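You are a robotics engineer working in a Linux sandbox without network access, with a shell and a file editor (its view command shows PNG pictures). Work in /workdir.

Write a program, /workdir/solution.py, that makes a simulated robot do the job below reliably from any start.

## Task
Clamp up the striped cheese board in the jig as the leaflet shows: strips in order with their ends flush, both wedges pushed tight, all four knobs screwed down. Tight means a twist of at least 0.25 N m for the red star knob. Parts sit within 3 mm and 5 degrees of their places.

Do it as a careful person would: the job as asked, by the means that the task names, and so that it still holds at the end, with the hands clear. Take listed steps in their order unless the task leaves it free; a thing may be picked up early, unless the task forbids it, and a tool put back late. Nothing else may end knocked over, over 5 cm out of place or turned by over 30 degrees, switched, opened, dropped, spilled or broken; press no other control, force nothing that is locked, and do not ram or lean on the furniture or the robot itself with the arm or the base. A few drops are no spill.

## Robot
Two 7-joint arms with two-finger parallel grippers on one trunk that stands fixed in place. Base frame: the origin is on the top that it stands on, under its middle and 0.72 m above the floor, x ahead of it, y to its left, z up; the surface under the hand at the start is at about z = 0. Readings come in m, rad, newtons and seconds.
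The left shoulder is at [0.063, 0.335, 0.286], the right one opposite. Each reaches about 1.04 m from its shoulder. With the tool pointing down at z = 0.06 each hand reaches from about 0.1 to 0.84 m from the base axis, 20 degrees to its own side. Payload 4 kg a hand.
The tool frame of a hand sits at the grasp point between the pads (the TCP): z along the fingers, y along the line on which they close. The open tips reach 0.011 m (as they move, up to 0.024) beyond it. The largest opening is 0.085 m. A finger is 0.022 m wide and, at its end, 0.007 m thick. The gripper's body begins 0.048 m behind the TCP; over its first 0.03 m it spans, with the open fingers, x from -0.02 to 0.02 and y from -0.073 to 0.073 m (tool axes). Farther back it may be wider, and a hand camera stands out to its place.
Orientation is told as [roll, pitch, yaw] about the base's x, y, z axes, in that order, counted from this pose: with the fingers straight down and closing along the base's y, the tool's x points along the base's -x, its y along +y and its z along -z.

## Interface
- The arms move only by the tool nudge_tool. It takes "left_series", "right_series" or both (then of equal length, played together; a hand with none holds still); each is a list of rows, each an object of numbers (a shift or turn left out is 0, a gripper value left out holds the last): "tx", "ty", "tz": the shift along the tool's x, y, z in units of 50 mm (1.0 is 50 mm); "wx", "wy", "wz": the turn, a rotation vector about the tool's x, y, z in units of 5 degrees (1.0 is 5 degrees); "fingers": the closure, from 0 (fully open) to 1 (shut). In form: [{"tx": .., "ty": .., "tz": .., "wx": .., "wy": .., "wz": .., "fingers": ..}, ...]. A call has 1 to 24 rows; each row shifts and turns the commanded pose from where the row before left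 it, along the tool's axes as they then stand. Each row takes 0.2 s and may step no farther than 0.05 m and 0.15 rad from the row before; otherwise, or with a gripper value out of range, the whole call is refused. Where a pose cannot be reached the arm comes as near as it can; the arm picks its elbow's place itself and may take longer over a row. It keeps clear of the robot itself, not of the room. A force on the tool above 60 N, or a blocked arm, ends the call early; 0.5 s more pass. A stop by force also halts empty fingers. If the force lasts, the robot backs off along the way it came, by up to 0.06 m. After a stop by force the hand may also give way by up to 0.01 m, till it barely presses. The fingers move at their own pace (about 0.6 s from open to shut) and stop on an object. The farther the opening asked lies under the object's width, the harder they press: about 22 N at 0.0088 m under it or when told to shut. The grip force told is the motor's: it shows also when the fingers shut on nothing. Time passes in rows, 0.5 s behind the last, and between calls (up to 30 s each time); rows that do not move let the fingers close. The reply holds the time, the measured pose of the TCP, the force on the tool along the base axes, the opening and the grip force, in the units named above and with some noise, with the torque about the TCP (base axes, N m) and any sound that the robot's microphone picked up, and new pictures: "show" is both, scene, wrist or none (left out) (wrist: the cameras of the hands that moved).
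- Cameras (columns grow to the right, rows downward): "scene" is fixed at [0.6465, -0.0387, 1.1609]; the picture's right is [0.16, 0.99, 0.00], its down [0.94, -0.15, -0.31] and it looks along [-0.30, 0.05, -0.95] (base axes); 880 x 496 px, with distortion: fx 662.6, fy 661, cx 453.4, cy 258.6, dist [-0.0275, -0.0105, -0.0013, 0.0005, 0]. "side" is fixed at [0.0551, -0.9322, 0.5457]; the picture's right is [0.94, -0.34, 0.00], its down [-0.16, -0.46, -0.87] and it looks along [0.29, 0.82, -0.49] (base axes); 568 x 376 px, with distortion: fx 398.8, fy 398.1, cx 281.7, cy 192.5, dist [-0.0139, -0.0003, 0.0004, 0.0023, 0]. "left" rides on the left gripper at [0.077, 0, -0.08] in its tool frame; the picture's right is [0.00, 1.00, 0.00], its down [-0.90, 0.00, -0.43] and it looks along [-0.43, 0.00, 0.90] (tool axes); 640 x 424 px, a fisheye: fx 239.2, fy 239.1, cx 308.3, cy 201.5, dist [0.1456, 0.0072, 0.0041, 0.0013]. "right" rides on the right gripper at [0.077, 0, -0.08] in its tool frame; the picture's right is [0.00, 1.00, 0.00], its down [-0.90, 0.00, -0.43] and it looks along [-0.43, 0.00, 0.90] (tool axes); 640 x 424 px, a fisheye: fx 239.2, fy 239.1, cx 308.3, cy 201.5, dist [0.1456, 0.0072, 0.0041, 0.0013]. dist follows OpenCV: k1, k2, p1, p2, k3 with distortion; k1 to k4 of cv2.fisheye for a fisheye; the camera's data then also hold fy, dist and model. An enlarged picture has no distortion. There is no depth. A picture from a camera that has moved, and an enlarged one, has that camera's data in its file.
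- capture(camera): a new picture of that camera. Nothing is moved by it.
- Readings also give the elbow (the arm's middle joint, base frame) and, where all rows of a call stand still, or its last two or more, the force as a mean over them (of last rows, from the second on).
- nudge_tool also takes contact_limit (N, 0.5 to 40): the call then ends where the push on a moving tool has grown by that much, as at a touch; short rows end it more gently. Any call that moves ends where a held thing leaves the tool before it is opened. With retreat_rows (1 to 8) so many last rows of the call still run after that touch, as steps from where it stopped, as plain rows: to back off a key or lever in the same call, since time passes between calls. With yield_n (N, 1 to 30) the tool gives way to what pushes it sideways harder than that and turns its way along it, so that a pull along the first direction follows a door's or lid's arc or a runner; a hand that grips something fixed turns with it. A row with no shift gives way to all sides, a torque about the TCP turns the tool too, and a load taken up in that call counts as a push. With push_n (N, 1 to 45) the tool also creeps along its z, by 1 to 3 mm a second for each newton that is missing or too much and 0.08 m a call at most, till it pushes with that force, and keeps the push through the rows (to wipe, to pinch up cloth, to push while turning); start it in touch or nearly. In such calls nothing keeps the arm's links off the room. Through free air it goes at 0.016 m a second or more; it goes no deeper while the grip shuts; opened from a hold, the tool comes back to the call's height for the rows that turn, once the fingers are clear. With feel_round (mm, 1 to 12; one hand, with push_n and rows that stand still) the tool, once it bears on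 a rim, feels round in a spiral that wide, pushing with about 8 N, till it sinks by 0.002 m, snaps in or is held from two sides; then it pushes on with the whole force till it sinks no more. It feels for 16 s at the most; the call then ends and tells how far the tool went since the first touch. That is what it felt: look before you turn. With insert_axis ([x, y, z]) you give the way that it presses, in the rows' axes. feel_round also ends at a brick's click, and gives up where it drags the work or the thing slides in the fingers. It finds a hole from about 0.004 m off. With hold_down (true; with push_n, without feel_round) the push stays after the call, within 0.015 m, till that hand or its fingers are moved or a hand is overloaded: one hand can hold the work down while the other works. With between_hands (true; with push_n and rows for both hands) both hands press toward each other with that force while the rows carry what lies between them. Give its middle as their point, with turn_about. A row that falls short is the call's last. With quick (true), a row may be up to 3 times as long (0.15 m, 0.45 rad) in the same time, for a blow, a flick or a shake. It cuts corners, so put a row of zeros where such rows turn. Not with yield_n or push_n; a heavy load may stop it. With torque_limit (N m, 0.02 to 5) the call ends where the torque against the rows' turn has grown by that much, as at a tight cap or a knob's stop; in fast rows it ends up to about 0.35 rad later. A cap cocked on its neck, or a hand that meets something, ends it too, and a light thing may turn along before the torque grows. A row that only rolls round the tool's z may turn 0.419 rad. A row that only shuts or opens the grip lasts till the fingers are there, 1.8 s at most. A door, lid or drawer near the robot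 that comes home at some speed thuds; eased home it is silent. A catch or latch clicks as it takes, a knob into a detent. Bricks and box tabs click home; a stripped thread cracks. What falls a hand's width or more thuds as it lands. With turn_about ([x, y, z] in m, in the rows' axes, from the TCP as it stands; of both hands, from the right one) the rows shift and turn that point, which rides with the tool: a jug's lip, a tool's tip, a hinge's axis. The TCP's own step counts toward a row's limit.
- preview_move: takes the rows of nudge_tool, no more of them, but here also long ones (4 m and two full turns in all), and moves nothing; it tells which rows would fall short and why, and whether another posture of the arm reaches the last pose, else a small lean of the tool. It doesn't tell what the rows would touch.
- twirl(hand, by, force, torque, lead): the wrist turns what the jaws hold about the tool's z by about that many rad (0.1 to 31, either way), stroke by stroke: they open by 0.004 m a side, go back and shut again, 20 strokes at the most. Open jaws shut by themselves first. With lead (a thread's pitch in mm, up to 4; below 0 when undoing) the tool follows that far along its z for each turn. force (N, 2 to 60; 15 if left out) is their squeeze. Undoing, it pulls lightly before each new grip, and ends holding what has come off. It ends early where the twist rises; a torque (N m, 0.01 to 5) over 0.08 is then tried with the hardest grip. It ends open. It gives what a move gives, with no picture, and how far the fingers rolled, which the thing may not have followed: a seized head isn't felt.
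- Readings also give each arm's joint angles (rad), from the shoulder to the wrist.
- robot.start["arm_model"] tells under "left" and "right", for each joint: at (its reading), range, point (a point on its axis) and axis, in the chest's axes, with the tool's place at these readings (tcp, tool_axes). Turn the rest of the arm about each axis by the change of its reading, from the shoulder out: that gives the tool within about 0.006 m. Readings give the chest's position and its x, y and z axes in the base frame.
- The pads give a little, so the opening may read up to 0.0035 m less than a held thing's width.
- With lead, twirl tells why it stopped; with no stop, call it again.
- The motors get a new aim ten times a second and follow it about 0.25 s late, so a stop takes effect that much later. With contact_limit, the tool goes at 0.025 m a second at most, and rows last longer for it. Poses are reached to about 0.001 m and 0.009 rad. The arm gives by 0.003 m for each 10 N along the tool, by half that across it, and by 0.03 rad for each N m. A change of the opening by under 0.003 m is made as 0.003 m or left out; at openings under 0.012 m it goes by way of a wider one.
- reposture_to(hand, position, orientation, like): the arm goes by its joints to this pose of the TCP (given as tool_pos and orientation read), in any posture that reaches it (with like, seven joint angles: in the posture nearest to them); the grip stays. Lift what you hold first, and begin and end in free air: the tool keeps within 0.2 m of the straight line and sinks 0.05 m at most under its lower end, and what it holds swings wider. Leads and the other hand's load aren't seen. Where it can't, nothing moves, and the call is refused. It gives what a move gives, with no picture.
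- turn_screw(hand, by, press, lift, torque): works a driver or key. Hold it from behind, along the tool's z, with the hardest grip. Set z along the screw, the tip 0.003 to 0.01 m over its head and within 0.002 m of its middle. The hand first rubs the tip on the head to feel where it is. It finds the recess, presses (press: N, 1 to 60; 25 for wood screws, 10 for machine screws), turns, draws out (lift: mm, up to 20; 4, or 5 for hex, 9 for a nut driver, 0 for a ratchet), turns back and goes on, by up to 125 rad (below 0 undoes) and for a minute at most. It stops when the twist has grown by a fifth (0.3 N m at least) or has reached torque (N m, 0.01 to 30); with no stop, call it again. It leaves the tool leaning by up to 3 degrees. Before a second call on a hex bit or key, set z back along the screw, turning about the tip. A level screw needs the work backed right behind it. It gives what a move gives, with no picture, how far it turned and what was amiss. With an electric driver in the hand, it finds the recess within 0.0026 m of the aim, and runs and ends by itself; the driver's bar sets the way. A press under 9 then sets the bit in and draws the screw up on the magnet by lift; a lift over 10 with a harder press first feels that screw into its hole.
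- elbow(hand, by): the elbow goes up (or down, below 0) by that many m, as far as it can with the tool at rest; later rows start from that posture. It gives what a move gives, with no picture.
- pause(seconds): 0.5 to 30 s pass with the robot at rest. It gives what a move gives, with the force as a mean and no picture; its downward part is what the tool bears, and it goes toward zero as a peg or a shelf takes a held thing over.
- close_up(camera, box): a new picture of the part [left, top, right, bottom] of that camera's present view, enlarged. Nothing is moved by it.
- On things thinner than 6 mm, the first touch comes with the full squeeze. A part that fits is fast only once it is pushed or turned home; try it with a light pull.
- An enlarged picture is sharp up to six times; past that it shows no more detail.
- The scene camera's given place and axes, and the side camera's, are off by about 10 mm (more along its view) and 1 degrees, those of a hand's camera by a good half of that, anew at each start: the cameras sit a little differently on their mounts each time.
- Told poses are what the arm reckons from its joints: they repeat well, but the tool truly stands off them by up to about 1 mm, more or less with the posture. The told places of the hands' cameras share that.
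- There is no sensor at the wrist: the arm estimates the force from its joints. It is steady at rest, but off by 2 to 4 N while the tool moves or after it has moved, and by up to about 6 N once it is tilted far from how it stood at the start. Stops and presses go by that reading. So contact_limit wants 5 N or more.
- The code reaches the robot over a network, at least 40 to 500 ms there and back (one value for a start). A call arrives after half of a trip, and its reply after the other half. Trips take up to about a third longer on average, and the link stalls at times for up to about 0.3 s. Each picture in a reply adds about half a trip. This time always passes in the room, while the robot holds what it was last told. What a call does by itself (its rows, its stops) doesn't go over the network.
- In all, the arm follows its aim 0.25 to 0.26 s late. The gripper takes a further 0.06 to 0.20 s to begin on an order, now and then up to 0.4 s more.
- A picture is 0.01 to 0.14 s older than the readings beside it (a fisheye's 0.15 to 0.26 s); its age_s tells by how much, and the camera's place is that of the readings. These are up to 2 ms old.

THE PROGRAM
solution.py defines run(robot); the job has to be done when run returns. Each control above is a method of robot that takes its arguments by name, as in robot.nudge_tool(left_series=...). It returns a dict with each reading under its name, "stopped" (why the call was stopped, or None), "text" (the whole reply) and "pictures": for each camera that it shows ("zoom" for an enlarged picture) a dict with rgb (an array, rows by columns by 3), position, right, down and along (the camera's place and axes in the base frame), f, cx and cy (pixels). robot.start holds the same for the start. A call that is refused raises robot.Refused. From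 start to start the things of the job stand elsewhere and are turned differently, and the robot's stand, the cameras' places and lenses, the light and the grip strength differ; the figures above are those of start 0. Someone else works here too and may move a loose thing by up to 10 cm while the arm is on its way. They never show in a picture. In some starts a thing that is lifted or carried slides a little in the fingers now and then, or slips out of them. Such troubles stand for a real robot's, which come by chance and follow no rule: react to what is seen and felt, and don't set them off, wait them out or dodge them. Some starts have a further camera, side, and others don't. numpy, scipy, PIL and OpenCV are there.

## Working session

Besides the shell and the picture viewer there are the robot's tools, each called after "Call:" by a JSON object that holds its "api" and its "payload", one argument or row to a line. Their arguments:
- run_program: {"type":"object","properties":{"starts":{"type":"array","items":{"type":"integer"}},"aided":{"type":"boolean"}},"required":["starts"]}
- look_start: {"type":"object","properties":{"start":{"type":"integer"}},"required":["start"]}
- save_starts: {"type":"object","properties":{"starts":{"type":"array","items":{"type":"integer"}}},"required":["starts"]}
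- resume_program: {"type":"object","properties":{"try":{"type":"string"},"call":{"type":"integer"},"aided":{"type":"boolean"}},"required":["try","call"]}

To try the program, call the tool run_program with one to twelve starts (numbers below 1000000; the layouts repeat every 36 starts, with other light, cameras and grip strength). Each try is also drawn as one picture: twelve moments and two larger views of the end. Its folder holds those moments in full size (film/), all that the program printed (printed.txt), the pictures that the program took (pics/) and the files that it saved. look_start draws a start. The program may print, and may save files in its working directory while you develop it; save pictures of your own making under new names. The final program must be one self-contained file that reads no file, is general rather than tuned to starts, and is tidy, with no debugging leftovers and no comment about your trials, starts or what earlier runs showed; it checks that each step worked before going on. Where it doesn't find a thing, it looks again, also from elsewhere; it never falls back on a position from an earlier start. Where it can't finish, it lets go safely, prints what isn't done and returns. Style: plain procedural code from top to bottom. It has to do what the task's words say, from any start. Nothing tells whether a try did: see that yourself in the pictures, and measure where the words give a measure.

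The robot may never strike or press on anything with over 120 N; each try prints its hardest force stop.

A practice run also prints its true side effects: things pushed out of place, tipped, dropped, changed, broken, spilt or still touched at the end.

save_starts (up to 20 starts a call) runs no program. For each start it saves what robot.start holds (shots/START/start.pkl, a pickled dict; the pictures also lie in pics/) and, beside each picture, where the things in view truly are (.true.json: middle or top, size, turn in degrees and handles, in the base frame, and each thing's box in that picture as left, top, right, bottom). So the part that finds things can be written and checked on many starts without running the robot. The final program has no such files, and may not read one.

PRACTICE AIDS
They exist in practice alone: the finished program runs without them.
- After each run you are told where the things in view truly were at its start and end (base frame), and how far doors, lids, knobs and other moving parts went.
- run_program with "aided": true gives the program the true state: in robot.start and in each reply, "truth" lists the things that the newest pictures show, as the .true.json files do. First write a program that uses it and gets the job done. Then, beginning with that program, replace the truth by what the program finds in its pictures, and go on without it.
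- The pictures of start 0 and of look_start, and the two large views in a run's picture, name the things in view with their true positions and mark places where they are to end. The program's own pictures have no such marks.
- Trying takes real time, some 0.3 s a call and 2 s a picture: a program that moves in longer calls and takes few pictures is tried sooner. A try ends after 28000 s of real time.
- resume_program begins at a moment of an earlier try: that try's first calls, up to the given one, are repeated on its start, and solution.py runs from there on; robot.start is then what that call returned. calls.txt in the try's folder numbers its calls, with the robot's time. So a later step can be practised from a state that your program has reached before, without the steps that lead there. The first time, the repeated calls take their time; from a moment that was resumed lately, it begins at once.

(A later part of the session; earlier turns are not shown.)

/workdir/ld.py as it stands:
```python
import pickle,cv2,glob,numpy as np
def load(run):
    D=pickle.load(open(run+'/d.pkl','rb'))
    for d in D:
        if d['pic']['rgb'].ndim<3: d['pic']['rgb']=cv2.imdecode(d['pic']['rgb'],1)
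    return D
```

```bash
cd /workdir && cat src/g_space.py src/h_survey.py lib.py t.py; cat src/x_survey.py | head -80
```

```text
# ---------------------------------------------------------------- keeping clear


def top_points(pose, size, spacing=0.004):
    x, y = (np.linspace(-s / 2, s / 2, int(np.ceil(s / spacing)) + 1) for s in size[:2])
    return placed(pose, np.stack([*np.meshgrid(x, y), np.full((len(y), len(x)), size[2] / 2)], -1).reshape(-1, 3))


def furniture_points():
    """Points on all that stands fixed: the jig, the leaflets, the window and the robot's own columns."""
    blocks = [(0, -0.005, 0.196, 0.234, FLOOR), (0, 0.1312, 0.196, 0.038, TOP), (0, -0.136, 0.196, 0.028, TOP),
              (0.089, 0.028, 0.018, 0.168, 0.0295)]
    jig = [top_points(np.r_[x, y, 0, 0, 0, 0], [a, b, 2 * top]) for x, y, a, b, top in blocks]
    for end in (-1, 1):
        jig.append(np.c_[ring(0.007, 12) + [end * PEG_X, PEG_Y], np.full(12, 0.034)])
        jig += [np.c_[ring(0.004, 6) + [end * STUD_X, side * STUD_Y], np.full(6, z)]
                for side in (-1, 1) for z in (0.046, 0.056, 0.066, STUD_TOP)]
    slope = top_points(np.r_[0.05, 0, 0.1395, 0, -np.radians(70), 0], [0.297, 0.43, 0.006], 0.012)
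    tent = np.r_[slope, slope * [-1, 1, 1] + [0.2, 0, 0]]
    stand = np.r_[W.leaflet[:4], 0, 0]
    window = grid([0, -0.8], [0.5, 0.7], 0.03, 0.235).reshape(-1, 3)[:, ::-1]
    columns = [np.c_[ring(radius, 16) + place, np.full(16, z)] for z in np.arange(0.01, 0.36, 0.02)
               for place, radius in (([0.06, 0.33], 0.06), ([0.06, -0.33], 0.06), ([0.0, 0.0], 0.065))]
    return np.concatenate([placed(W.jig["left"], np.concatenate(jig)), placed(stand, tent),
                           placed(stand, np.r_[tent + [0, -0.86, 0], window])] + columns)


def obstacles(*without):
    things = [part for part in W.parts + W.laid if not any(part is other for other in without)]
    return np.concatenate([W.furniture] + [top_points(part.pose, part.size) for part in things])


def tip_length(opening):
    return np.interp(opening, [0, 0.017, 0.034, 0.051, 0.07, 0.085], [0.024, 0.0244, 0.0235, 0.0207, 0.016, 0.011])


def hand_boxes(opening):
    """The hand as boxes (low and high corner) in its upright frame, where the camera stands out toward -x."""
    tip, half = -tip_length(opening), opening / 2
    finger = np.array([[[-0.011, half, tip], [0.011, half + 0.0073, tip + 0.0065]],
                       [[-0.011, half, tip + 0.0065], [0.011, half + 0.014, tip + 0.04]],
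                       [[-0.016, half, tip + 0.04], [0.016, half + 0.034, 0.05]]])
    body = [[[-0.022, -0.075, 0.046], [0.022, 0.075, 0.1]], [[-0.048, -0.048, 0.062], [0.048, 0.048, 0.36]],
            [[-0.11, -0.028, 0.053], [0.0, 0.028, 0.12]], [[-0.1, -0.05, 0.12], [0.0, 0.05, 0.22]],
            [[0.0, -0.035, 0.075], [0.062, 0.035, 0.135]]]
    return np.concatenate([finger, finger * [1, -1, 1], body])


def clearance(pose, boxes, points):
    """The least gap between boxes that ride on a pose, and the points or the bench."""
    middles, halves = boxes.mean(1), np.abs(boxes[:, 1] - boxes[:, 0]) / 2
    directions = frame(pose)
    local = (points - pose[:3]) @ directions
    local = local[np.all((local > boxes.min((0, 1)) - 0.03) & (local < boxes.max((0, 1)) + 0.03), axis=1)]
    lowest = np.min(pose[2] + middles @ directions[2] - halves @ np.abs(directions[2]))
    return (np.abs(local[:, None] - middles) - halves).max(2).min(initial=min(lowest, 0.03))


def part_box(part):
    return np.array([[-part.size / 2, part.size / 2]])


def is_free(hand, poses, points):
    """Whether the hand, with what it holds, can pass through these poses."""
    boxes, held = hand_boxes(opening_of(hand)), W.held[hand]
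    for pose in poses:
        if strain(hand, pose) == np.inf or clearance(pose, boxes, points) < 0.006:
            return False
        if held and clearance(chain(pose, held.grip), part_box(held), points) < 0.006:
            return False
    return True


def route(hand, goal):
    """Poses that lead up, across and down to a goal in free air, or None."""
    start, points = W.aim[hand], obstacles(W.held[hand])
    points = points[points[:, 2] > 0.028]
    middle = (start + goal) / 2
    outward = bearing(hand, middle)
    hubs = [[]] + [[np.r_[place, 0, middle[3], 0, 0]] for place in (
        SHOULDER[hand][:2] + 0.34 * np.array([np.cos(outward), np.sin(outward)]), [0.36, middle[1]])]
    hubs += [[np.r_[0.37, start[1], 0, start[3], 0, 0], np.r_[0.37, goal[1], 0, goal[3], 0, 0]]]
    for height, hub in product((0.0, 0.135, 0.19, 0.26, 0.34), hubs):
        poses = [np.r_[pose[:2], max(pose[2], height), pose[3:]] for pose in [start] + hub + [goal]]
        steps = np.concatenate([between(a, b, 0.015, 0.08) for a, b in zip(poses, poses[1:])])
        if is_free(hand, steps[steps[:, 2] > 0.05], points) and min(pose[2] for pose in poses) > 0.075:
            return [pose for pose in poses if np.abs(pose - start).max() > 1e-6 and np.abs(pose - goal).max() > 1e-6] + [goal]
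    return None


def travel(hand, goal, **options):
    """Take the hand to a goal in free air, with the other arm out of the way."""
    other = OTHER[hand]
    if not W.held[other] and np.abs(W.aim[other] - rest_pose(other)).max() > 0.01:
        rest(other)
    poses = route(hand, goal)
    if poses is None: log('no route', hand, W.aim[hand], goal)  # DEV
    return poses is not None and move(hand, *poses, **options)


def rest(hand):
    poses = route(hand, rest_pose(hand))
    move(hand, *(poses or [np.r_[W.aim[hand][:2], 0.34, W.aim[hand][3:]]]))
    straighten(hand)


def leaned(pose, point, lean):
    """The pose, tipped about a point so that its top moves along the level vector lean by that angle."""
    tipping = turn([-lean[1], lean[0], 0])
    return wound(pose_from(point + tipping @ (pose[:3] - point), tipping @ frame(pose)), pose[3])


def view_pose(hand, target, distance, yaw):
    """A pose from which the hand's camera sees the target, leaning as far as the arm's reach asks for."""
    target = np.r_[target[:2], 0.02]
    pose = chain(np.r_[target, yaw, 0, 0], np.r_[0.077 - 0.16 * distance, 0, 0.987 * distance - 0.08, 0, 0, 0])
    inward = -np.array([np.cos(bearing(hand, target)), np.sin(bearing(hand, target))])
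    for angle in np.arange(0, 0.9, 0.05):
        tipped = for_arm(hand, leaned(pose, target, angle * inward))
        if np.linalg.norm(wrist(tipped) - SHOULDER[hand]) < 0.7:
            break
    return tipped


# ---------------------------------------------------------------- looking round


def view_from_above(hand, pose, box=(143, 0, 473, 210)):
    """A picture from high over the bench, where nothing stands in the way."""
    if not move(hand, pose, settle=1):
        straighten(hand)
        move(hand, pose, settle=1)
    return snap(hand, box)


def find_jig():
    for y in (0.26, 0.55, 0.0, 0.4, -0.15):
        jig = spot_jig(view_from_above("left", view_pose("left", [0.36, y], 0.44, -PI), (108, 0, 508, 250)))
        if jig is not None:
            return jig
    raise RuntimeError("the jig is not to be seen")


def calibration_views(hand, jig, distance):
    away = bearing(hand, jig) - PI
    return [view_from_above(hand, view_pose(hand, placed(jig, [0, aside, 0]), distance, away + yaw))
            for yaw, aside in ((-1.3, 0.05), (-0.4, -0.09), (0.4, 0.09), (1.3, -0.05))]


def bench_views(hand, jig, nudge):
    """Pictures of that part of the bench which this hand overlooks."""
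    columns = [y for y in jig[1] + nudge + np.array([-0.47, -0.22, 0.02, 0.22, 0.42]) if (y > -0.06) == (hand == "left")]
    views = []
    for i, y in enumerate(columns[::int(SIDE[hand])]):
        for x in (0.24 + nudge, 0.52 - abs(nudge))[::1 - 2 * (i % 2)]:
            views.append(view_from_above(hand, view_pose(hand, [x, y], 0.38, -PI)))
    return views


def take_stock(views):
    """List the loose parts from pictures of the whole bench."""
    jig = W.jig["left"]
    found = find_parts(views, [0.02, jig[1] - 0.68], [0.76, jig[1] + 0.54], 0.022)
    if W.surveys:
        for height in (0.037, 0.056):
            found += [part for part in find_parts(views, jig[:2] - [0.2, 0.25], jig[:2] + [0.2, 0.25], height)
                      if part.pose[2] > 0.022 and all(overlap(part, other) < 0.3 for other in found)]
    found.sort(key=lambda part: -part.score)
    W.parts = []
    for kind, (*_, count) in KINDS.items():
        W.parts += [part for part in found if part.kind == kind][:count - sum(part.kind == kind for part in W.laid)]
    plane = grid([0.1, jig[1] - 0.5], [0.62, jig[1] + 0.45], 0.005, 0.003)
    W.clutter = plane[fused_hues(views, plane)[..., HUE["mat"]] < 0.6]
    W.clutter = W.clutter[np.min([box_gap(part.pose, part.size + [0, 0, 0.06], W.clutter) for part in W.parts]
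                                 + [np.ones(len(W.clutter))], axis=0) > 0.012]
    W.surveys += 1
    log('stock', len(W.parts), 'of', len(found), 'min', min([p.score for p in W.parts] + [9]), [(p.kind, p.pose) for p in W.parts if p.on_side])  # DEV


def first_survey():
    jig, views = find_jig(), []
    for hand in ("left", "right"):
        near = calibration_views(hand, jig, 0.31)
        bench = bench_views(hand, jig, 0.0)
        near += [view for view in bench if np.linalg.norm(view.place[:2] - jig[:2]) < 0.33]
        if not calibrate(hand, near, jig) and not calibrate(hand, near + calibration_views(hand, jig, 0.36), jig):
            raise RuntimeError(f"the {hand} camera could not be calibrated on the jig")
        move(hand, rest_pose(hand))
        straighten(hand)
        jig, views = W.jig[hand], views + bench
    guess = chain(W.jig["left"], np.r_[0.196, 0, 0, 0, -np.radians(70), 0])
    pose, quality, _ = fit([view for view in views if view.place[0] > 0.4], edges(rectangle(0, 0.297, -0.21, 0.21), 0, None, [0, 2, 3]),
                           guess, [0.008, 0.008, 1e-4, 0.03, 0.02, 1e-4])
    W.leaflet = pose if quality > 0.25 else guess
    W.furniture = furniture_points()
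    take_stock(views)


def survey():
    """Look over the whole bench again, each time from other places."""
    log('SURVEY')  # DEV
    views = []
    for hand in OTHER:
        rest(hand)
    for hand in OTHER:
        move(hand, opening=0.085)
        views += bench_views(hand, W.jig["left"], (0.0, 0.035, -0.035)[W.surveys % 3])
        rest(hand)
    take_stock(views)
import glob,re,pickle,os,time,sys
import numpy as np
np.set_printoptions(precision=3,suppress=True,linewidth=200)
for f in sorted(glob.glob('/workdir/src/[a-w]_*.py')): exec(compile(open(f).read(),f,'exec'))
from ld import load
from mont import mont
from tr import truth
def log(*a): print(*a)
def mk(D):
    V=[]
    for d in D:
        v=make_view(d['hand'],d['pic'],d['pose'],d.get('width',0.085));v.tag=d['tag'];v.pose=d['pose'];v.d=d;V.append(v)
    return V
def views_of(run,cal=True):
    D=load(run);W.mount={h:np.zeros(6) for h in OTHER}
    if cal and os.path.exists(run+'/mount.pkl'): W.mount=pickle.load(open(run+'/mount.pkl','rb'))
    return mk(D)
def layout(run): return int(run.split('start')[-1])%36
RUNS=sorted(glob.glob('runs/011_start*'),key=layout)
def draw(view,pieces,pose,img=None,col=(255,0,255),k=1):
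    img=cv2.resize(view.rgb,None,fx=k,fy=k,interpolation=cv2.INTER_CUBIC) if img is None else img
    ends=placed(pose,pieces[:,:2]);sight=camera(view)[0]-ends.mean(1)
    ok=np.sum(pieces[:,2]@frame(pose).T*sight,1)>0
    for a,b in (project(view,ends)[ok]+0.5)*k-0.5:
        if np.abs([a,b]).max()<1e4: cv2.line(img,tuple(np.int32(a*16)),tuple(np.int32(b*16)),col,1,cv2.LINE_AA,4)
    return img
def tparts(s):
    out=[]
    for t in truth(s):
        k=t['name'].split()[0] if 'strip' in t['name'] else t['name'].split()[1]
        a=np.radians(t['yaw'])+(PI/2 if t['size'][1]>t['size'][0] else 0);L,w=sorted(t['size'][:2])[::-1];h=t['size'][2]
        if t['tilt']>60: w,h=h,w
        out.append(SimpleNamespace(kind=k,pose=np.r_[t['centre'],a,0,0],size=np.array([L,w,h]),tilt=t['tilt'],on_side=t['tilt']>60,score=1))
    return out
PAL=np.array([(0,90,50),(110,110,140),(255,255,200),(200,160,200),(130,75,40),(255,0,0),(255,150,40),(255,255,0),(60,110,255)])
def setup(run):
    V=views_of(run);W.white=pickle.load(open(run+'/white.pkl','rb'));W.jig=pickle.load(open(run+'/jig.pkl','rb'))
    for h in OTHER: W.white.setdefault(h,W.white['left']);W.jig.setdefault(h,W.jig['left'])
    W.laid=[];W.surveys=0;W.held={h:None for h in OTHER}
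    W.leaflet=fit([v for v in V if v.tag=='sv' and v.place[0]>0.4],edges(rectangle(0,0.297,-0.21,0.21),0,None,[0,2,3]),chain(W.jig["left"],np.r_[0.196,0,0,0,-np.radians(70),0]),[0.008,0.008,1e-4,0.03,0.02,1e-4])[0]
    W.furniture=furniture_points()
    return V
def compare(P,T):
    out=[];T=list(T)
    for p in P:
        if p.kind=='knob': out.append('k%.2f'%p.score);continue
        c=[q for q in T if q.kind==p.kind and np.linalg.norm(q.pose[:2]-p.pose[:2])<0.015]
        if not c: out.append('FALSE %s %s %.2f'%(p.kind,p.pose[:4],p.score));continue
        q=c[0];T=[x for x in T if x is not q];e=p.pose-q.pose;e[3]=wrap(e[3],PI)
        if np.abs(e[:3]).max()>0.003 or abs(e[3])>0.04 or p.on_side!=(q.tilt>60): out.append('%s %s side%d/%d %.2f'%(p.kind,(e*1000).round().astype(int).tolist(),p.on_side,q.tilt,p.score))
    return out,'MISS',[(q.kind,q.pose[:2]) for q in T]
from lib import *
for run in RUNS:
    V=setup(run);t=time.time();m=W.mount;W.mount={h:np.zeros(6) for h in OTHER}
    j=spot_jig(V[0]);W.mount=m;print(time.time()-t,(j-W.jig['left'])*1000);t=time.time()
    W.surveys=1
    take_stock([v for v in V if v.tag=='sv'])
    print(layout(run),'%.1fs'%(time.time()-t),*compare(W.parts,tparts(layout(run))))
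import pickle,time
np.set_printoptions(precision=3,suppress=True,linewidth=200)
def snap(hand,tag,box=(143,0,473,210)):
    pic=W.robot.close_up(camera=hand,box=list(box))['pictures']['zoom']
    W.D.append(dict(tag=tag,hand=hand,pic={**pic,'rgb':cv2.imencode('.png',pic['rgb'])[1]},pose=measured(hand),width=W.read[hand+'_gripper_width'],q=W.read[hand+'_joint angles']))
def look_pose(hand,target,dist,yaw,pitch=0,roll=0):
    p=np.r_[0,0,0,yaw,pitch,roll];R=axes(p)
    cam=np.array(target)-dist*R@np.array([-0.16,0,0.987])
    p[:3]=cam-R@np.array([0.077,0,-0.08]);return p
def go(hand,p,tag):
    ok=move(hand,p,settle=1)
    if not ok: print('short',tag,hand,p,measured(hand),W.read['stopped'])
    snap(hand,tag)
def run(robot):
    t0=time.time();W.robot=robot;W.read=robot.start;W.D=[];W.aim={h:np.zeros(6) for h in OTHER}
    key=np.r_[W.read['left_tool_pos'],W.read['right_tool_pos']]
    s=min(TAB,key=lambda k:np.abs(TAB[k][0]-key).sum());J=np.r_[TAB[s][1],0.02]
    for h in('right','left'):
        W.aim[h]=measured(h);park(h)
    h='left'
    move(h,look_pose(h,[0.36,0.26,0],0.46,-PI),settle=1);snap(h,'first',(108,0,508,250))
    for h in('left','right'):
        T=J.copy()
        if h=='right':T[1]=min(T[1],0.08)
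        if h=='left' and J[1]>0.2:T[0]+=0.04
        az=bearing(h,T)
        for k,(dy,pi,ro) in enumerate([(-1.3,0,0),(0,0,0.3),(0,0,-0.3),(1.3,0,0)]):
            go(h,look_pose(h,T,0.30,az-PI+dy,pi,ro),'cal%d'%k)
        ys=[J[1]+y for y in(-0.47,-0.22,0.02,0.22,0.42)]
        ys=[y for y in ys if (y>-0.05)==(h=='left')]
        if h=='right':ys=ys[::-1]
        k=0
        for y in ys:
            for x in ((0.25,0.53) if k%2==0 else (0.53,0.25)):
                p=look_pose(h,[x,y,0],0.39,-PI);go(h,p,'sv')
            k+=1
        for name,c,yaw,size in TAB[s][2]:
            c=np.array(c)
            if (c[1]>-0.02)!=(h=='left') or not 0.26<np.linalg.norm((c-SHOULDER[h])[:2])<0.66: continue
            a=np.radians(yaw)+(PI/2 if size[1]>size[0] else 0);m=bearing(h,c)-PI;a=m+wrap(a-m,PI)
            u=-np.array([np.cos(a),np.sin(a),0])
            if c[0]>0.5 and abs(c[1]-J[1])<0.3 and u[0]>0.3: continue
            p=np.r_[c[0],c[1],0.17,a,0,0];p[:3]-=0.07*u
            move(h,[*W.aim[h][:2],0.2]);move(h,p,settle=1,opening=0.085);snap(h,'a '+name,(158,0,458,250))
            move(h,[c[0],c[1],0.11],settle=2,opening=0.04);snap(h,'b '+name,(158,30,458,330))
        move(h,[*W.aim[h][:2],0.3],opening=0.085)
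        park(h)
    pickle.dump(W.D,open('d.pkl','wb'));print(s,W.read['time_s'],time.time()-t0,t0%10000)
```

```bash
cd /workdir && cat sh.py ld.py mont.py tr.py plot_layout.py; ls v | head -50; ls runs; cat runs/010_start0/calls.txt | head -10; ls runs/010_start0
```

```text
import sys,glob
from mont import mont
from ld import load
run=sorted(glob.glob('runs/%s'%sys.argv[1]))[-1]
D=load(run)
idx=eval(sys.argv[2]) if len(sys.argv)>2 else range(len(D))
mont([D[i]['pic']['rgb'] for i in idx],'v/a.png',int(sys.argv[3]) if len(sys.argv)>3 else 4,float(sys.argv[4]) if len(sys.argv)>4 else 0.7,labels=['%d %s'%(i,D[i]['tag']) for i in idx])
import pickle,cv2,glob,numpy as np
def load(run):
    D=pickle.load(open(run+'/d.pkl','rb'))
    for d in D:
        if d['pic']['rgb'].ndim<3: d['pic']['rgb']=cv2.imdecode(d['pic']['rgb'],1)
    return D
import sys
from PIL import Image, ImageDraw
def mont(files,out,cols=2,scale=1.0,labels=None):
    ims=[Image.open(f).convert('RGB') if isinstance(f,str) else Image.fromarray(f) for f in files]
    ims=[i.resize((int(i.width*scale),int(i.height*scale)),Image.LANCZOS) if scale!=1 else i for i in ims]
    w=max(i.width for i in ims);h=max(i.height for i in ims)
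    rows=(len(ims)+cols-1)//cols
    M=Image.new('RGB',(w*cols,h*rows))
    for k,i in enumerate(ims):
        M.paste(i,((k%cols)*w,(k//cols)*h))
        t=labels[k] if labels else (files[k] if isinstance(files[k],str) else str(k))
        ImageDraw.Draw(M).text(((k%cols)*w+3,(k//cols)*h+3),str(t)[-40:],fill=(255,255,0))
    M.save(out)
if __name__=='__main__':
    mont(sys.argv[4:],sys.argv[1],int(sys.argv[2]),float(sys.argv[3]))
import json,glob,pickle,numpy as np
def truth(s):
    T={}
    for f in glob.glob(f'shots/{s}/pics/*.true.json'):
        for t in json.load(open(f))['things']:
            T[(t['name'],tuple(t.get('centre',t.get('top',[]))))]=t
    return list(T.values())
def start(s): return pickle.load(open(f'shots/{s}/start.pkl','rb'))
from tr import *
import cv2,sys
col={'walnut strip':(90,50,30),'maple strip':(240,220,170),'padauk strip':(200,40,30),'cherry strip':(220,120,40),'pressure bar':(40,80,220),'yellow wedge':(240,220,0),'clamping caul':(150,150,130)}
ims=[]
for s in range(36):
    im=np.zeros((230,480,3),np.uint8)+np.uint8([30,70,50])
    P=lambda x,y:(int(220-y*330),int(245-x*330))
    for t in truth(s):
        c=t['centre'];a=np.radians(t['yaw']);u=np.array([np.cos(a),np.sin(a)]);v=np.array([-u[1],u[0]])
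        pts=[P(*(np.array(c[:2])+i*u*t['size'][0]/2+j*v*t['size'][1]/2)) for i,j in((1,1),(1,-1),(-1,-1),(-1,1))]
        cv2.fillPoly(im,[np.array(pts)],col.get(t['name'],(255,0,255)))
    cv2.putText(im,str(s),(5,20),0,0.6,(255,255,255));cv2.rectangle(im,(0,0),(479,229),(0,0,0))
    for y in(.33,-.33): cv2.circle(im,P(.06,y),15,(255,255,255))
    ims.append(im)
from mont import mont
mont(ims,'v/a.png',4,labels=['']*36)
a.png
b.png
003_start0
004_start0
005_start0
006_start0
007_start0
008_start0
009_start0
010_start0
010_start2
010_start29
011_start1
011_start12
011_start16
011_start17
011_start19
011_start26
011_start28
011_start34
011_start4
011_start7
011_start8
011_start9
1 7.6 s reposture_to
2 15.8 s reposture_to
3 18.9 s nudge_tool
4 18.9 s close_up
5 22.8 s nudge_tool
6 22.9 s close_up
7 26.9 s nudge_tool
8 26.9 s close_up
9 28.8 s nudge_tool
10 28.9 s close_up
calls.txt
d.pkl
film
film.png
pics
printed.txt
solution.py
```

View /workdir/start0/pics/000_scene.png

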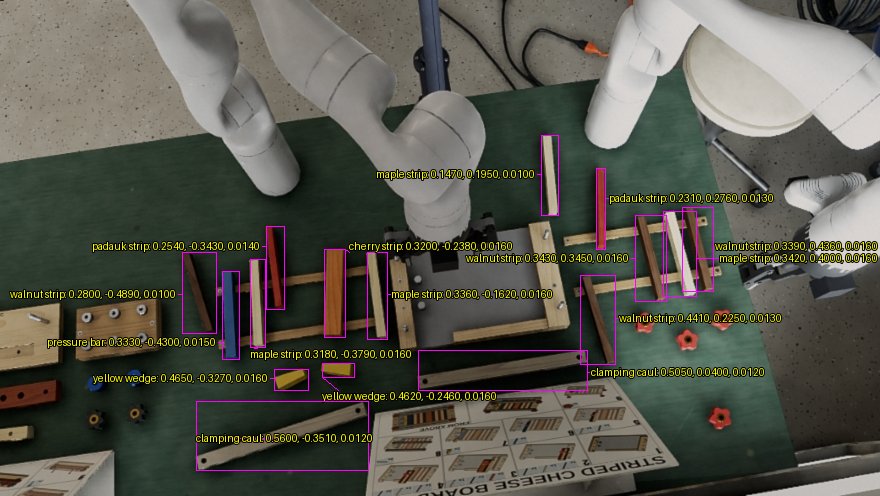

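```bash
cd /workdir && python plot_layout.py && python -c "
from PIL import Image
im=Image.open('v/a.png');print(im.size)"; ls runs/009_start0 runs/008_start0 pics | head -40
```

```text
(1920, 2070)
pics:

runs/008_start0:
calls.txt
d.pkl
film
film.png
pics
printed.txt
solution.py

runs/009_start0:
calls.txt
d.pkl
film
film.png
pics
printed.txt
solution.py
```

View /workdir/v/a.png

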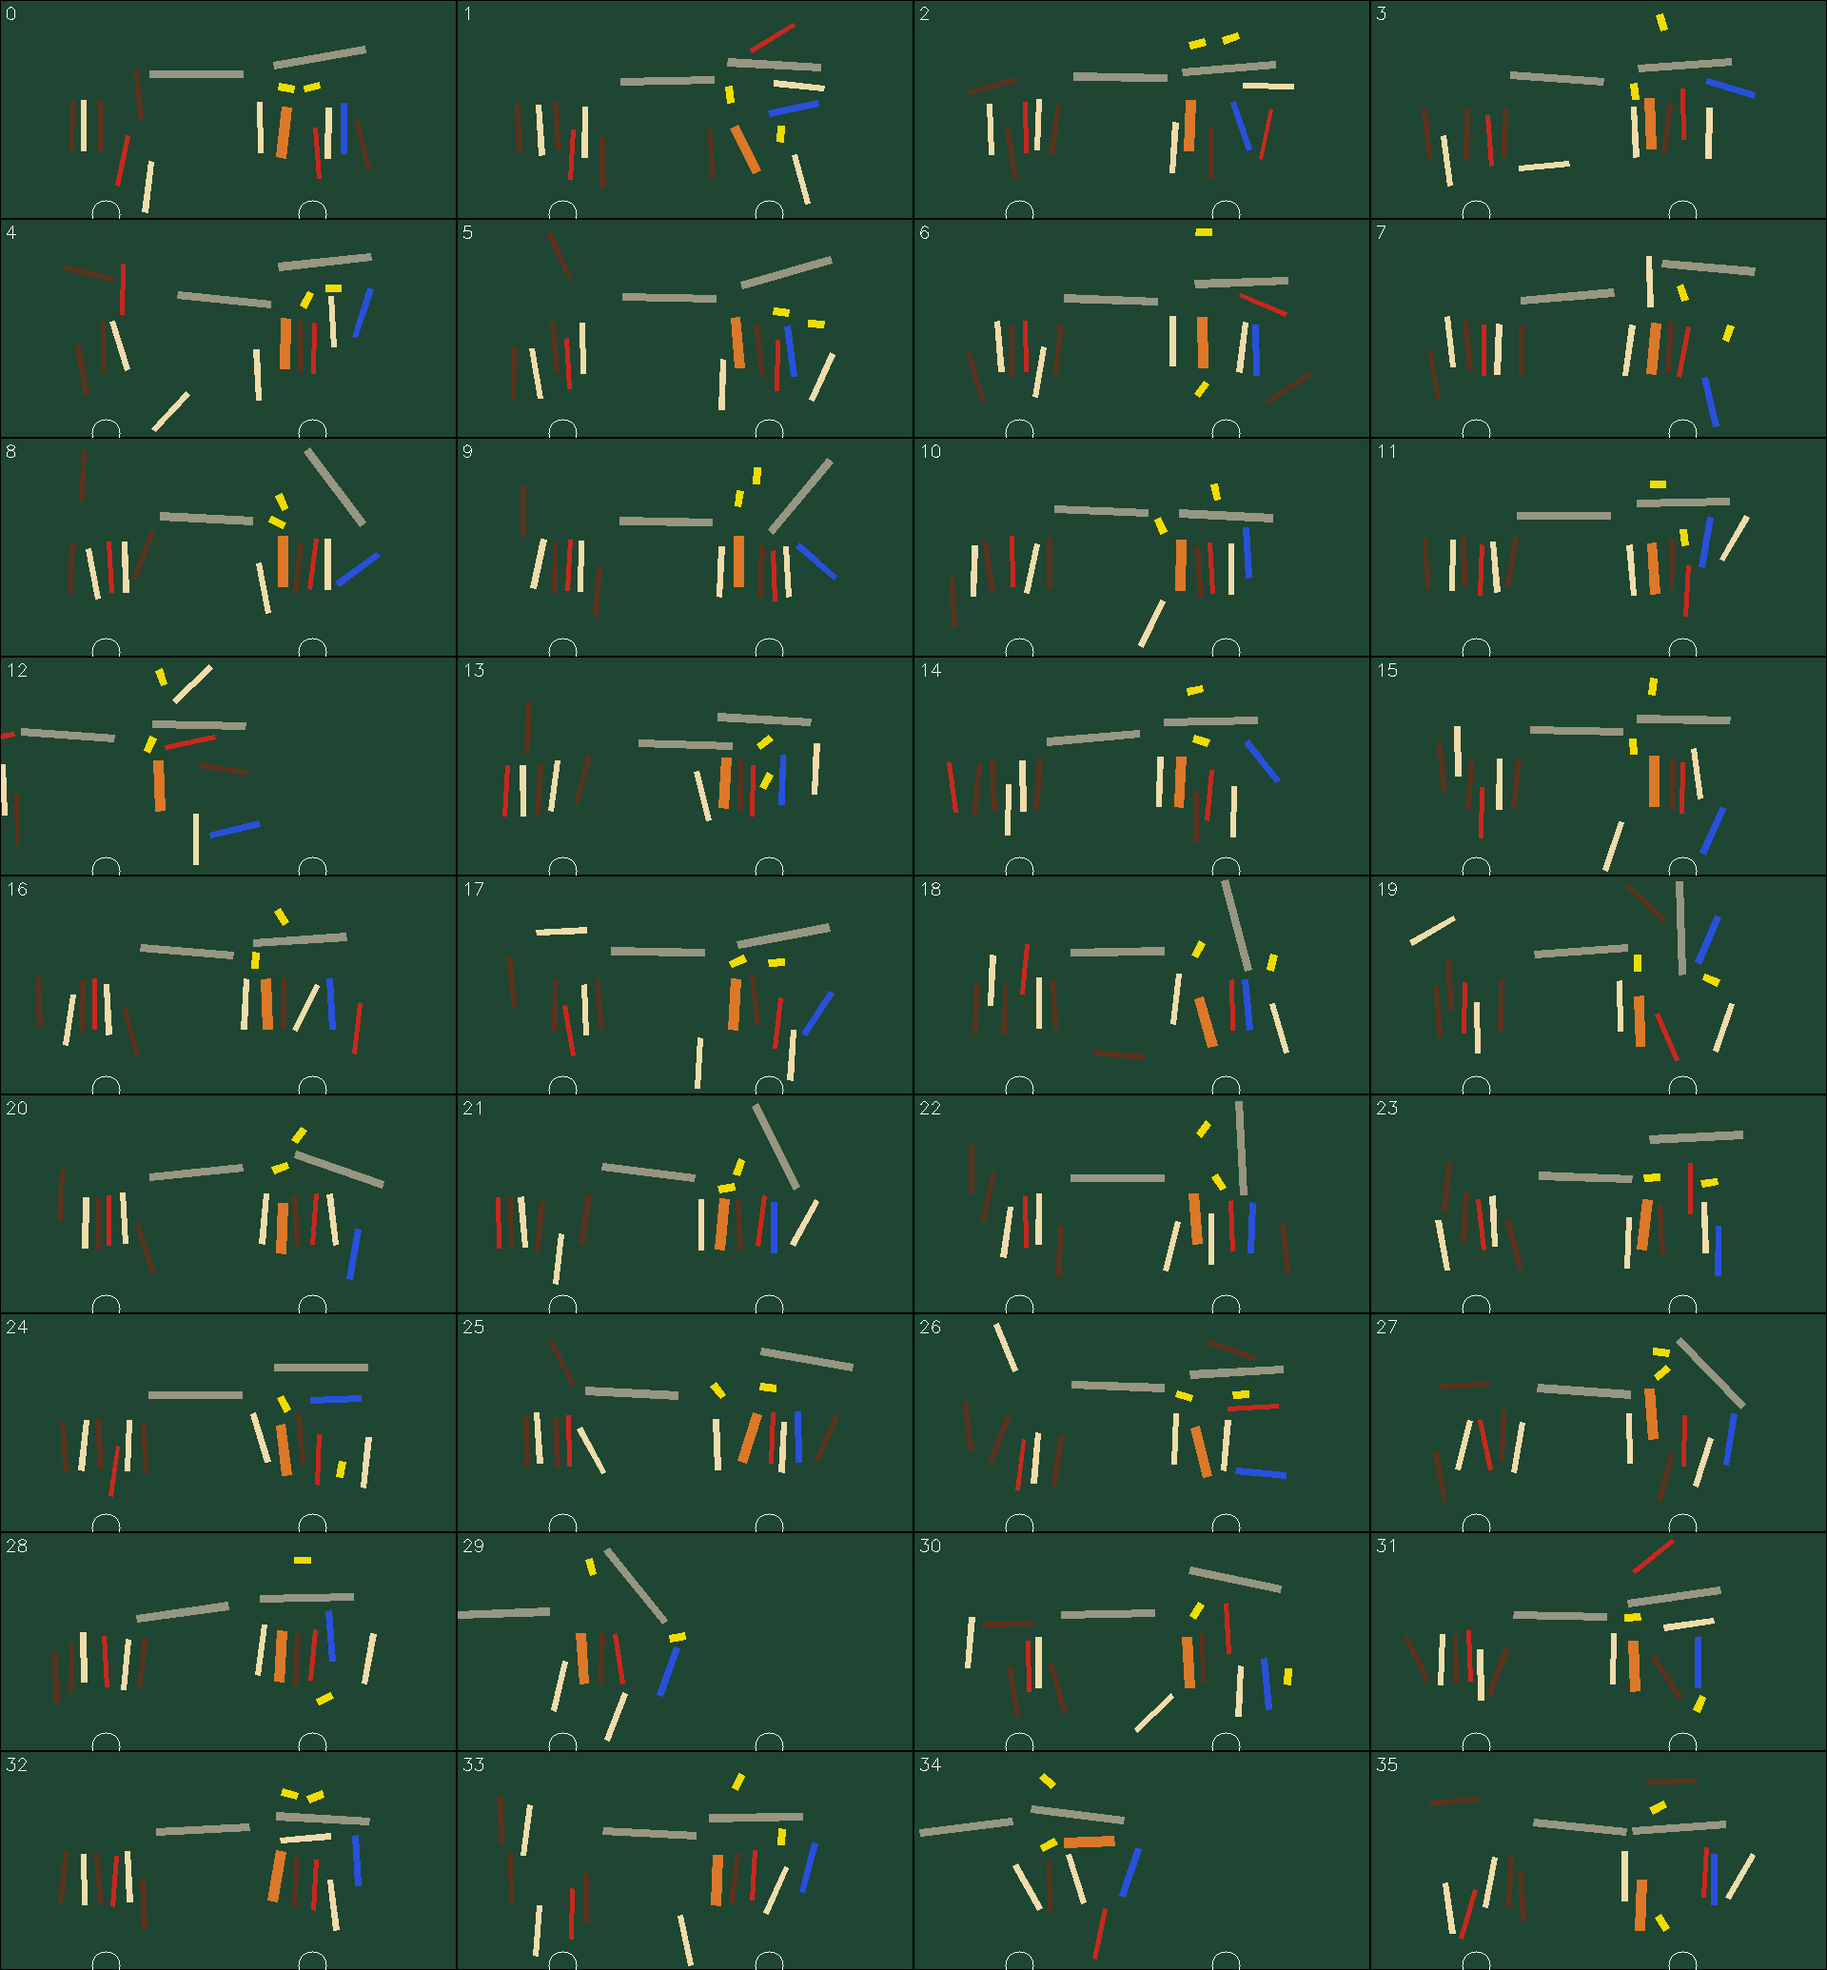

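```bash
cd /workdir && df -h . | tail -1 && du -sh runs && cat runs/009_start0/printed.txt | head -60; cat runs/008_start0/printed.txt | head -60
```

```text
/dev/vda        252G  2.5G   79G   4% /
886M	runs
down 9.8 [0.5048, 0.0745, 0.0321] [-0.003, -0.003, -1.571] [-0.9, 1.3, 0.7] [-0.21, -0.19, -0.14] 0.0365 0.1 None []
grip 10.8 [0.5047, 0.0745, 0.0321] [-0.002, -0.003, -1.571] [-1.0, 1.3, 0.4] [-0.27, -0.23, -0.16] 0.0219 22.0 None []
lift 11.9 [0.5052, 0.0738, 0.1222] [0.0, 0.0, -1.573] [-1.0, 0.7, -1.4] [-0.07, -0.48, -0.16] 0.0219 21.8 None []
above 14.6 [0.2807, 0.0559, 0.111] [0.002, 0.0, -1.571] [-0.5, 0.6, -0.4] [0.03, -0.14, -0.12] 0.0219 21.8 None []
on 16.2 [0.2809, 0.0551, 0.106] [0.002, 0.0, -1.572] [-0.5, 0.3, -1.4] [-0.11, -0.22, -0.17] 0.0219 22.2 stopped in row 3 (right hand): the force on the tool changed by as much as was asked; the commanded pose now lies on the row's line, as far along as the tool got []
["right joints allow a turn about the tool's z of: [4.538, -3.491]", "stopped in row 3 (right hand): the force on the tool changed by as much as was asked; the commanded pose now lies on the row's line, as far along as the tool got"]
down 26.1 [0.4576, 0.3051, 0.0313] [-0.007, -0.002, -1.573] [0.7, 0.7, 1.0] [-0.19, 0.32, -0.09] 0.0551 0.1 None []
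grip 27.1 [0.4576, 0.3051, 0.0313] [-0.007, -0.002, -1.573] [0.7, 0.8, 1.3] [-0.19, 0.33, -0.1] 0.0365 22.1 None []
lift 28.2 [0.4575, 0.3054, 0.1313] [-0.002, -0.002, -1.573] [1.4, 0.5, -1.0] [-0.09, 0.31, -0.04] 0.0365 22.0 None []
above 31.3 [0.2808, 0.156, 0.1129] [-0.007, -0.005, -1.573] [-0.6, -1.6, 0.9] [0.25, 0.12, 0.16] 0.0365 21.8 None []
touch 33.9 [0.2816, 0.1569, 0.1] [0.0, -0.004, -1.569] [1.8, -0.8, 1.8] [0.14, -0.16, 0.13] 0.0365 22.1 stopped in row 9 (left hand): the force on the tool changed by as much as was asked; the commanded pose now lies on the row's line, as far along as the tool got []
["left joints allow a turn about the tool's z of: [6.283, -2.443]", "stopped in row 9 (left hand): the force on the tool changed by as much as was asked; the commanded pose now lies on the row's line, as far along as the tool got"]
twirl 56.3 [0.2819, 0.156, 0.0992] [0.009, -0.004, 1.855] [-1.4, -2.0, -0.5] [0.18, -0.08, 0.13] 0.054 0.0 None []
['fingers rolled: 6.004', 'strokes: 3']
21.72012686729431
twirl 121.0 [0.2823, 0.1557, 0.0971] [0.007, 0.005, -1.813] [0.3, -0.6, 0.6] [0.12, 0.21, 0.0] 0.054 0.2 None []
['fingers rolled: 16.232', 'strokes: 6']
66.58702111244202
twirl 180.5 [0.2822, 0.1558, 0.095] [0.005, -0.002, -1.644] [0.2, 0.2, 0.3] [-0.08, 0.08, -0.07] 0.054 0.1 None []
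['fingers rolled: 12.392', 'strokes: 5']
68.39656901359558
twirl 217.9 [0.2815, 0.1574, 0.0946] [-0.005, -0.007, 0.854] [1.4, 0.6, 2.1] [-0.13, 0.37, 0.07] 0.0537 0.1 the twist at the wrist rose to the torque asked for []
['fingers rolled: 3.473', 'strokes: 4', 'stopped: the twist at the wrist rose to the torque asked for']
39.991806745529175
{'stopped': None, 'text': 'right hand would fall short: row 1 (row 1: joint 4, 6 at its end (1 is at the shoulder); short by 0.235 m and 0.0 rad; no clear posture reaches the last pose from here)', 'right hand would fall short': 'row 1 (row 1: joint 4, 6 at its end (1 is at the shoulder); short by 0.235 m and 0.0 rad; no clear posture reaches the last pose from here)', 'truth': [{'name': 'walnut strip', 'centre': [0.343, 0.345, 0.016], 'size': [0.014, 0.16, 0.019], 'yaw': -90.0, 'tilt': 0, 'foot_top_z': [0.006, 0.025]}, {'name': 'maple strip', 'centre': [0.336, -0.162, 0.016], 'size': [0.016, 0.16, 0.019], 'yaw': -89.0, 'tilt': 0, 'foot_top_z': [0.006, 0.025]}, {'name': 'padauk strip', 'centre': [0.231, 0.276, 0.013], 'size': [0.012, 0.16, 0.019], 'yaw': -102.0, 'tilt': 3, 'foot_top_z': [0.0, 0.027]}, {'name': 'maple strip', 'centre': [0.318, -0.379, 0.016], 'size': [0.016, 0.16, 0.019], 'yaw': -91.0, 'tilt': 0, 'foot_top_z': [0.006, 0.025]}, {'name': 'walnut strip', 'centre': [0.339, 0.436, 0.016], 'size': [0.014, 0.16, 0.019], 'yaw': -91.0, 'tilt': 0, 'foot_top_z': [0.006, 0.025]}, {'name': 'cherry strip', 'centre': [0.32, -0.238, 0.016], 'size': [0.03, 0.16, 0.019], 'yaw': -97.0, 'tilt': 0, 'foot_top_z': [0.006, 0.025]}, {'name': 'walnut strip', 'centre': [0.441, 0.225, 0.013], 'size': [0.014, 0.16, 0.019], 'yaw': 95.0, 'tilt': 3, 'foot_top_z': [0.0, 0.026]}, {'name': 'maple strip', 'centre': [0.342, 0.4, 0.016], 'size': [0.016,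 0.16, 0.019], 'yaw': -90.0, 'tilt': 0, 'foot_top_z': [0.006, 0.025]}, {'name': 'padauk strip', 'centre': [0.254, -0.343, 0.014], 'size': [0.012, 0.16, 0.019], 'yaw': -86.0, 'tilt': 3, 'foot_top_z': [0.0, 0.029]}, {'name': 'maple strip', 'centre': [0.147, 0.195, 0.01], 'size': [0.016, 0.16, 0.019], 'yaw': -97.0, 'tilt': 0, 'foot_top_z': [0.0, 0.019]}, {'name': 'walnut strip', 'centre': [0.28, -0.489, 0.01], 'size': [0.014, 0.16, 0.019], 'yaw': 104.0, 'tilt': 0, 'foot_top_z': [0.0, 0.019]}, {'name': 'pressure bar', 'centre': [0.333, -0.43, 0.015], 'size': [0.018, 0.16, 0.018], 'yaw': -90.0, 'tilt': 0, 'foot_top_z': [0.006, 0.024]}, {'name': 'yellow wedge', 'centre': [0.465, -0.327, 0.016], 'size': [0.021, 0.05, 0.032], 'yaw': 14.0, 'tilt': 0, 'foot_top_z': [0.0, 0.032]}, {'name': 'clamping caul', 'centre': [0.505, 0.04, 0.012], 'size': [0.296, 0.022, 0.024], 'yaw': -90.0, 'tilt': 0, 'foot_top_z': [0.0, 0.024]}, {'name': 'yellow wedge', 'centre': [0.462, -0.246, 0.016], 'size': [0.021, 0.05, 0.032], 'yaw': 168.0, 'tilt': 0, 'foot_top_z': [0.0, 0.032]}, {'name': 'clamping caul', 'centre': [0.56, -0.351, 0.012], 'size': [0.296, 0.022, 0.024], 'yaw': -80.0, 'tilt': 0, 'foot_top_z': [0.0, 0.024]}], 'pictures': {}}
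{'stopped': None, 'text': 'every row is in reach', 'every row is in reach': '', 'truth': [{'name': 'walnut strip', 'centre': [0.343, 0.345, 0.016], 'size': [0.014, 0.16, 0.019], 'yaw': -90.0, 'tilt': 0, 'foot_top_z': [0.006, 0.025]}, {'name': 'maple strip', 'centre': [0.336, -0.162, 0.016], 'size': [0.016, 0.16, 0.019], 'yaw': -89.0, 'tilt': 0, 'foot_top_z': [0.006, 0.025]}, {'name': 'padauk strip', 'centre': [0.231, 0.276, 0.013], 'size': [0.012, 0.16, 0.019], 'yaw': -102.0, 'tilt': 3, 'foot_top_z': [0.0, 0.027]}, {'name': 'maple strip', 'centre': [0.318, -0.379, 0.016], 'size': [0.016, 0.16, 0.019], 'yaw': -91.0, 'tilt': 0, 'foot_top_z': [0.006, 0.025]}, {'name': 'walnut strip', 'centre': [0.339, 0.436, 0.016], 'size': [0.014, 0.16, 0.019], 'yaw': -91.0, 'tilt': 0, 'foot_top_z': [0.006, 0.025]}, {'name': 'cherry strip', 'centre': [0.32, -0.238, 0.016], 'size': [0.03, 0.16, 0.019], 'yaw': -97.0, 'tilt': 0, 'foot_top_z': [0.006, 0.025]}, {'name': 'walnut strip', 'centre': [0.441, 0.225, 0.013], 'size': [0.014, 0.16, 0.019], 'yaw': 95.0, 'tilt': 3, 'foot_top_z': [0.0, 0.026]}, {'name': 'maple strip', 'centre': [0.342, 0.4, 0.016], 'size': [0.016, 0.16, 0.019], 'yaw': -90.0, 'tilt': 0, 'foot_top_z': [0.006, 0.025]}, {'name': 'padauk strip', 'centre': [0.254, -0.343, 0.014], 'size': [0.012, 0.16, 0.019], 'yaw': -86.0, 'tilt': 3, 'foot_top_z': [0.0, 0.029]}, {'name': 'maple strip', 'centre': [0.147, 0.195, 0.01], 'size': [0.016, 0.16, 0.019], 'yaw': -97.0, 'tilt': 0, 'foot_top_z': [0.0, 0.019]}, {'name': 'walnut strip', 'centre': [0.28, -0.489, 0.01], 'size': [0.014, 0.16, 0.019], 'yaw': 104.0, 'tilt': 0, 'foot_top_z': [0.0, 0.019]}, {'name': 'pressure bar', 'centre': [0.333, -0.43, 0.015], 'size': [0.018, 0.16, 0.018], 'yaw': -90.0, 'tilt': 0, 'foot_top_z': [0.006, 0.024]},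 {'name': 'yellow wedge', 'centre': [0.465, -0.327, 0.016], 'size': [0.021, 0.05, 0.032], 'yaw': 14.0, 'tilt': 0, 'foot_top_z': [0.0, 0.032]}, {'name': 'clamping caul', 'centre': [0.505, 0.04, 0.012], 'size': [0.296, 0.022, 0.024], 'yaw': -90.0, 'tilt': 0, 'foot_top_z': [0.0, 0.024]}, {'name': 'yellow wedge', 'centre': [0.462, -0.246, 0.016], 'size': [0.021, 0.05, 0.032], 'yaw': 168.0, 'tilt': 0, 'foot_top_z': [0.0, 0.032]}, {'name': 'clamping caul', 'centre': [0.56, -0.351, 0.012], 'size': [0.296, 0.022, 0.024], 'yaw': -80.0, 'tilt': 0, 'foot_top_z': [0.0, 0.024]}], 'pictures': {}}
down 10.3 [0.5052, 0.0748, 0.032] [-0.003, -0.002, -1.573] [-0.7, 0.9, 0.2] [-0.07, -0.17, -0.07] 0.0365 0.1 None []
grip 11.6 [0.5051, 0.0748, 0.0318] [-0.003, -0.002, -1.573] [-0.8, 1.2, 0.0] [0.0, -0.19, -0.05] 0.0219 21.8 None []
lift 12.7 [0.5046, 0.0746, 0.1216] [-0.003, -0.002, -1.573] [-0.2, 0.4, -1.6] [0.07, -0.09, -0.23] 0.0219 21.8 None []
above 14.7 [0.2958, 0.0571, 0.0975] [0.03, 0.007, -1.576] [22.8, 4.2, -4.0] [-0.17, -0.53, 0.08] 0.0219 21.7 None []
on 15.9 [0.2959, 0.0567, 0.0974] [0.031, 0.009, -1.574] [2.6, 0.5, -1.9] [0.03, 0.07, -0.09] 0.0219 21.6 stopped in row 2 (right hand): the force on the tool changed by as much as was asked; the commanded pose now lies on the row's line, as far along as the tool got []
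time_s: 15.9
left_tool_pos: [0.35, 0.5503, 0.3]
left_orientation: [-0.003, 0.004, -0.3]
left_contact_force: [0.5, -0.6, 0.1]
left_ft_torque: [0.08, 0.11, 0.06]
left_gripper_width: 0.0853
left_gripper_force: 0.1
left_joint angles: [0.248, 0.237, 1.126, 1.738, -0.22, 1.309, -1.916]
left_elbow: [0.164, 0.3129, 0.693]
right_tool_pos: [0.2959, 0.0567, 0.0974]
right_orientation: [0.031, 0.009, -1.574]
right_contact_force: [2.6, 0.5, -1.9]
right_ft_torque: [0.03, 0.07, -0.09]
right_gripper_width: 0.0219
right_gripper_force: 21.6
right_joint angles: [1.176, 0.585, 0.206, 1.815, -0.136, 0.731, 0.661]
right_elbow: [0.155, -0.1169, 0.6359]
right joints allow a turn about the tool's z of: [4.538, -3.491]
chest position: [0.0, 0.0, 0.2856]
chest axes: [[1.0, 0.0, 0.0], [0.0, 1.0, 0.0], [0.0, 0.0, 1.0]]
stopped in row 2 (right hand): the force on the tool changed by as much as was asked; the commanded pose now lies on the row's line, as far along as the tool got
down 26.2 [0.4584, 0.3043, 0.0337] [-0.007, -0.002, -1.574] [2.0, 1.3, 0.6] [-0.16, 0.35, -0.08] 0.0551 0.0 None []
grip 27.3 [0.4584, 0.3043, 0.0336] [-0.007, -0.002, -1.574] [2.0, 0.9, 0.9] [-0.13, 0.33, -0.08] 0.0365 21.8 None []
lift 28.6 [0.4579, 0.3042, 0.1339] [-0.007, -0.002, -1.574] [0.8, -0.2, -0.3] [-0.03, 0.25, 0.0] 0.0365 22.1 None []
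above 30.5 [0.2801, 0.1556, 0.1267] [-0.005, 0.0, -1.574] [1.6, -0.1, 0.7] [0.16, 0.39, 0.04] 0.0365 21.1 None []
```

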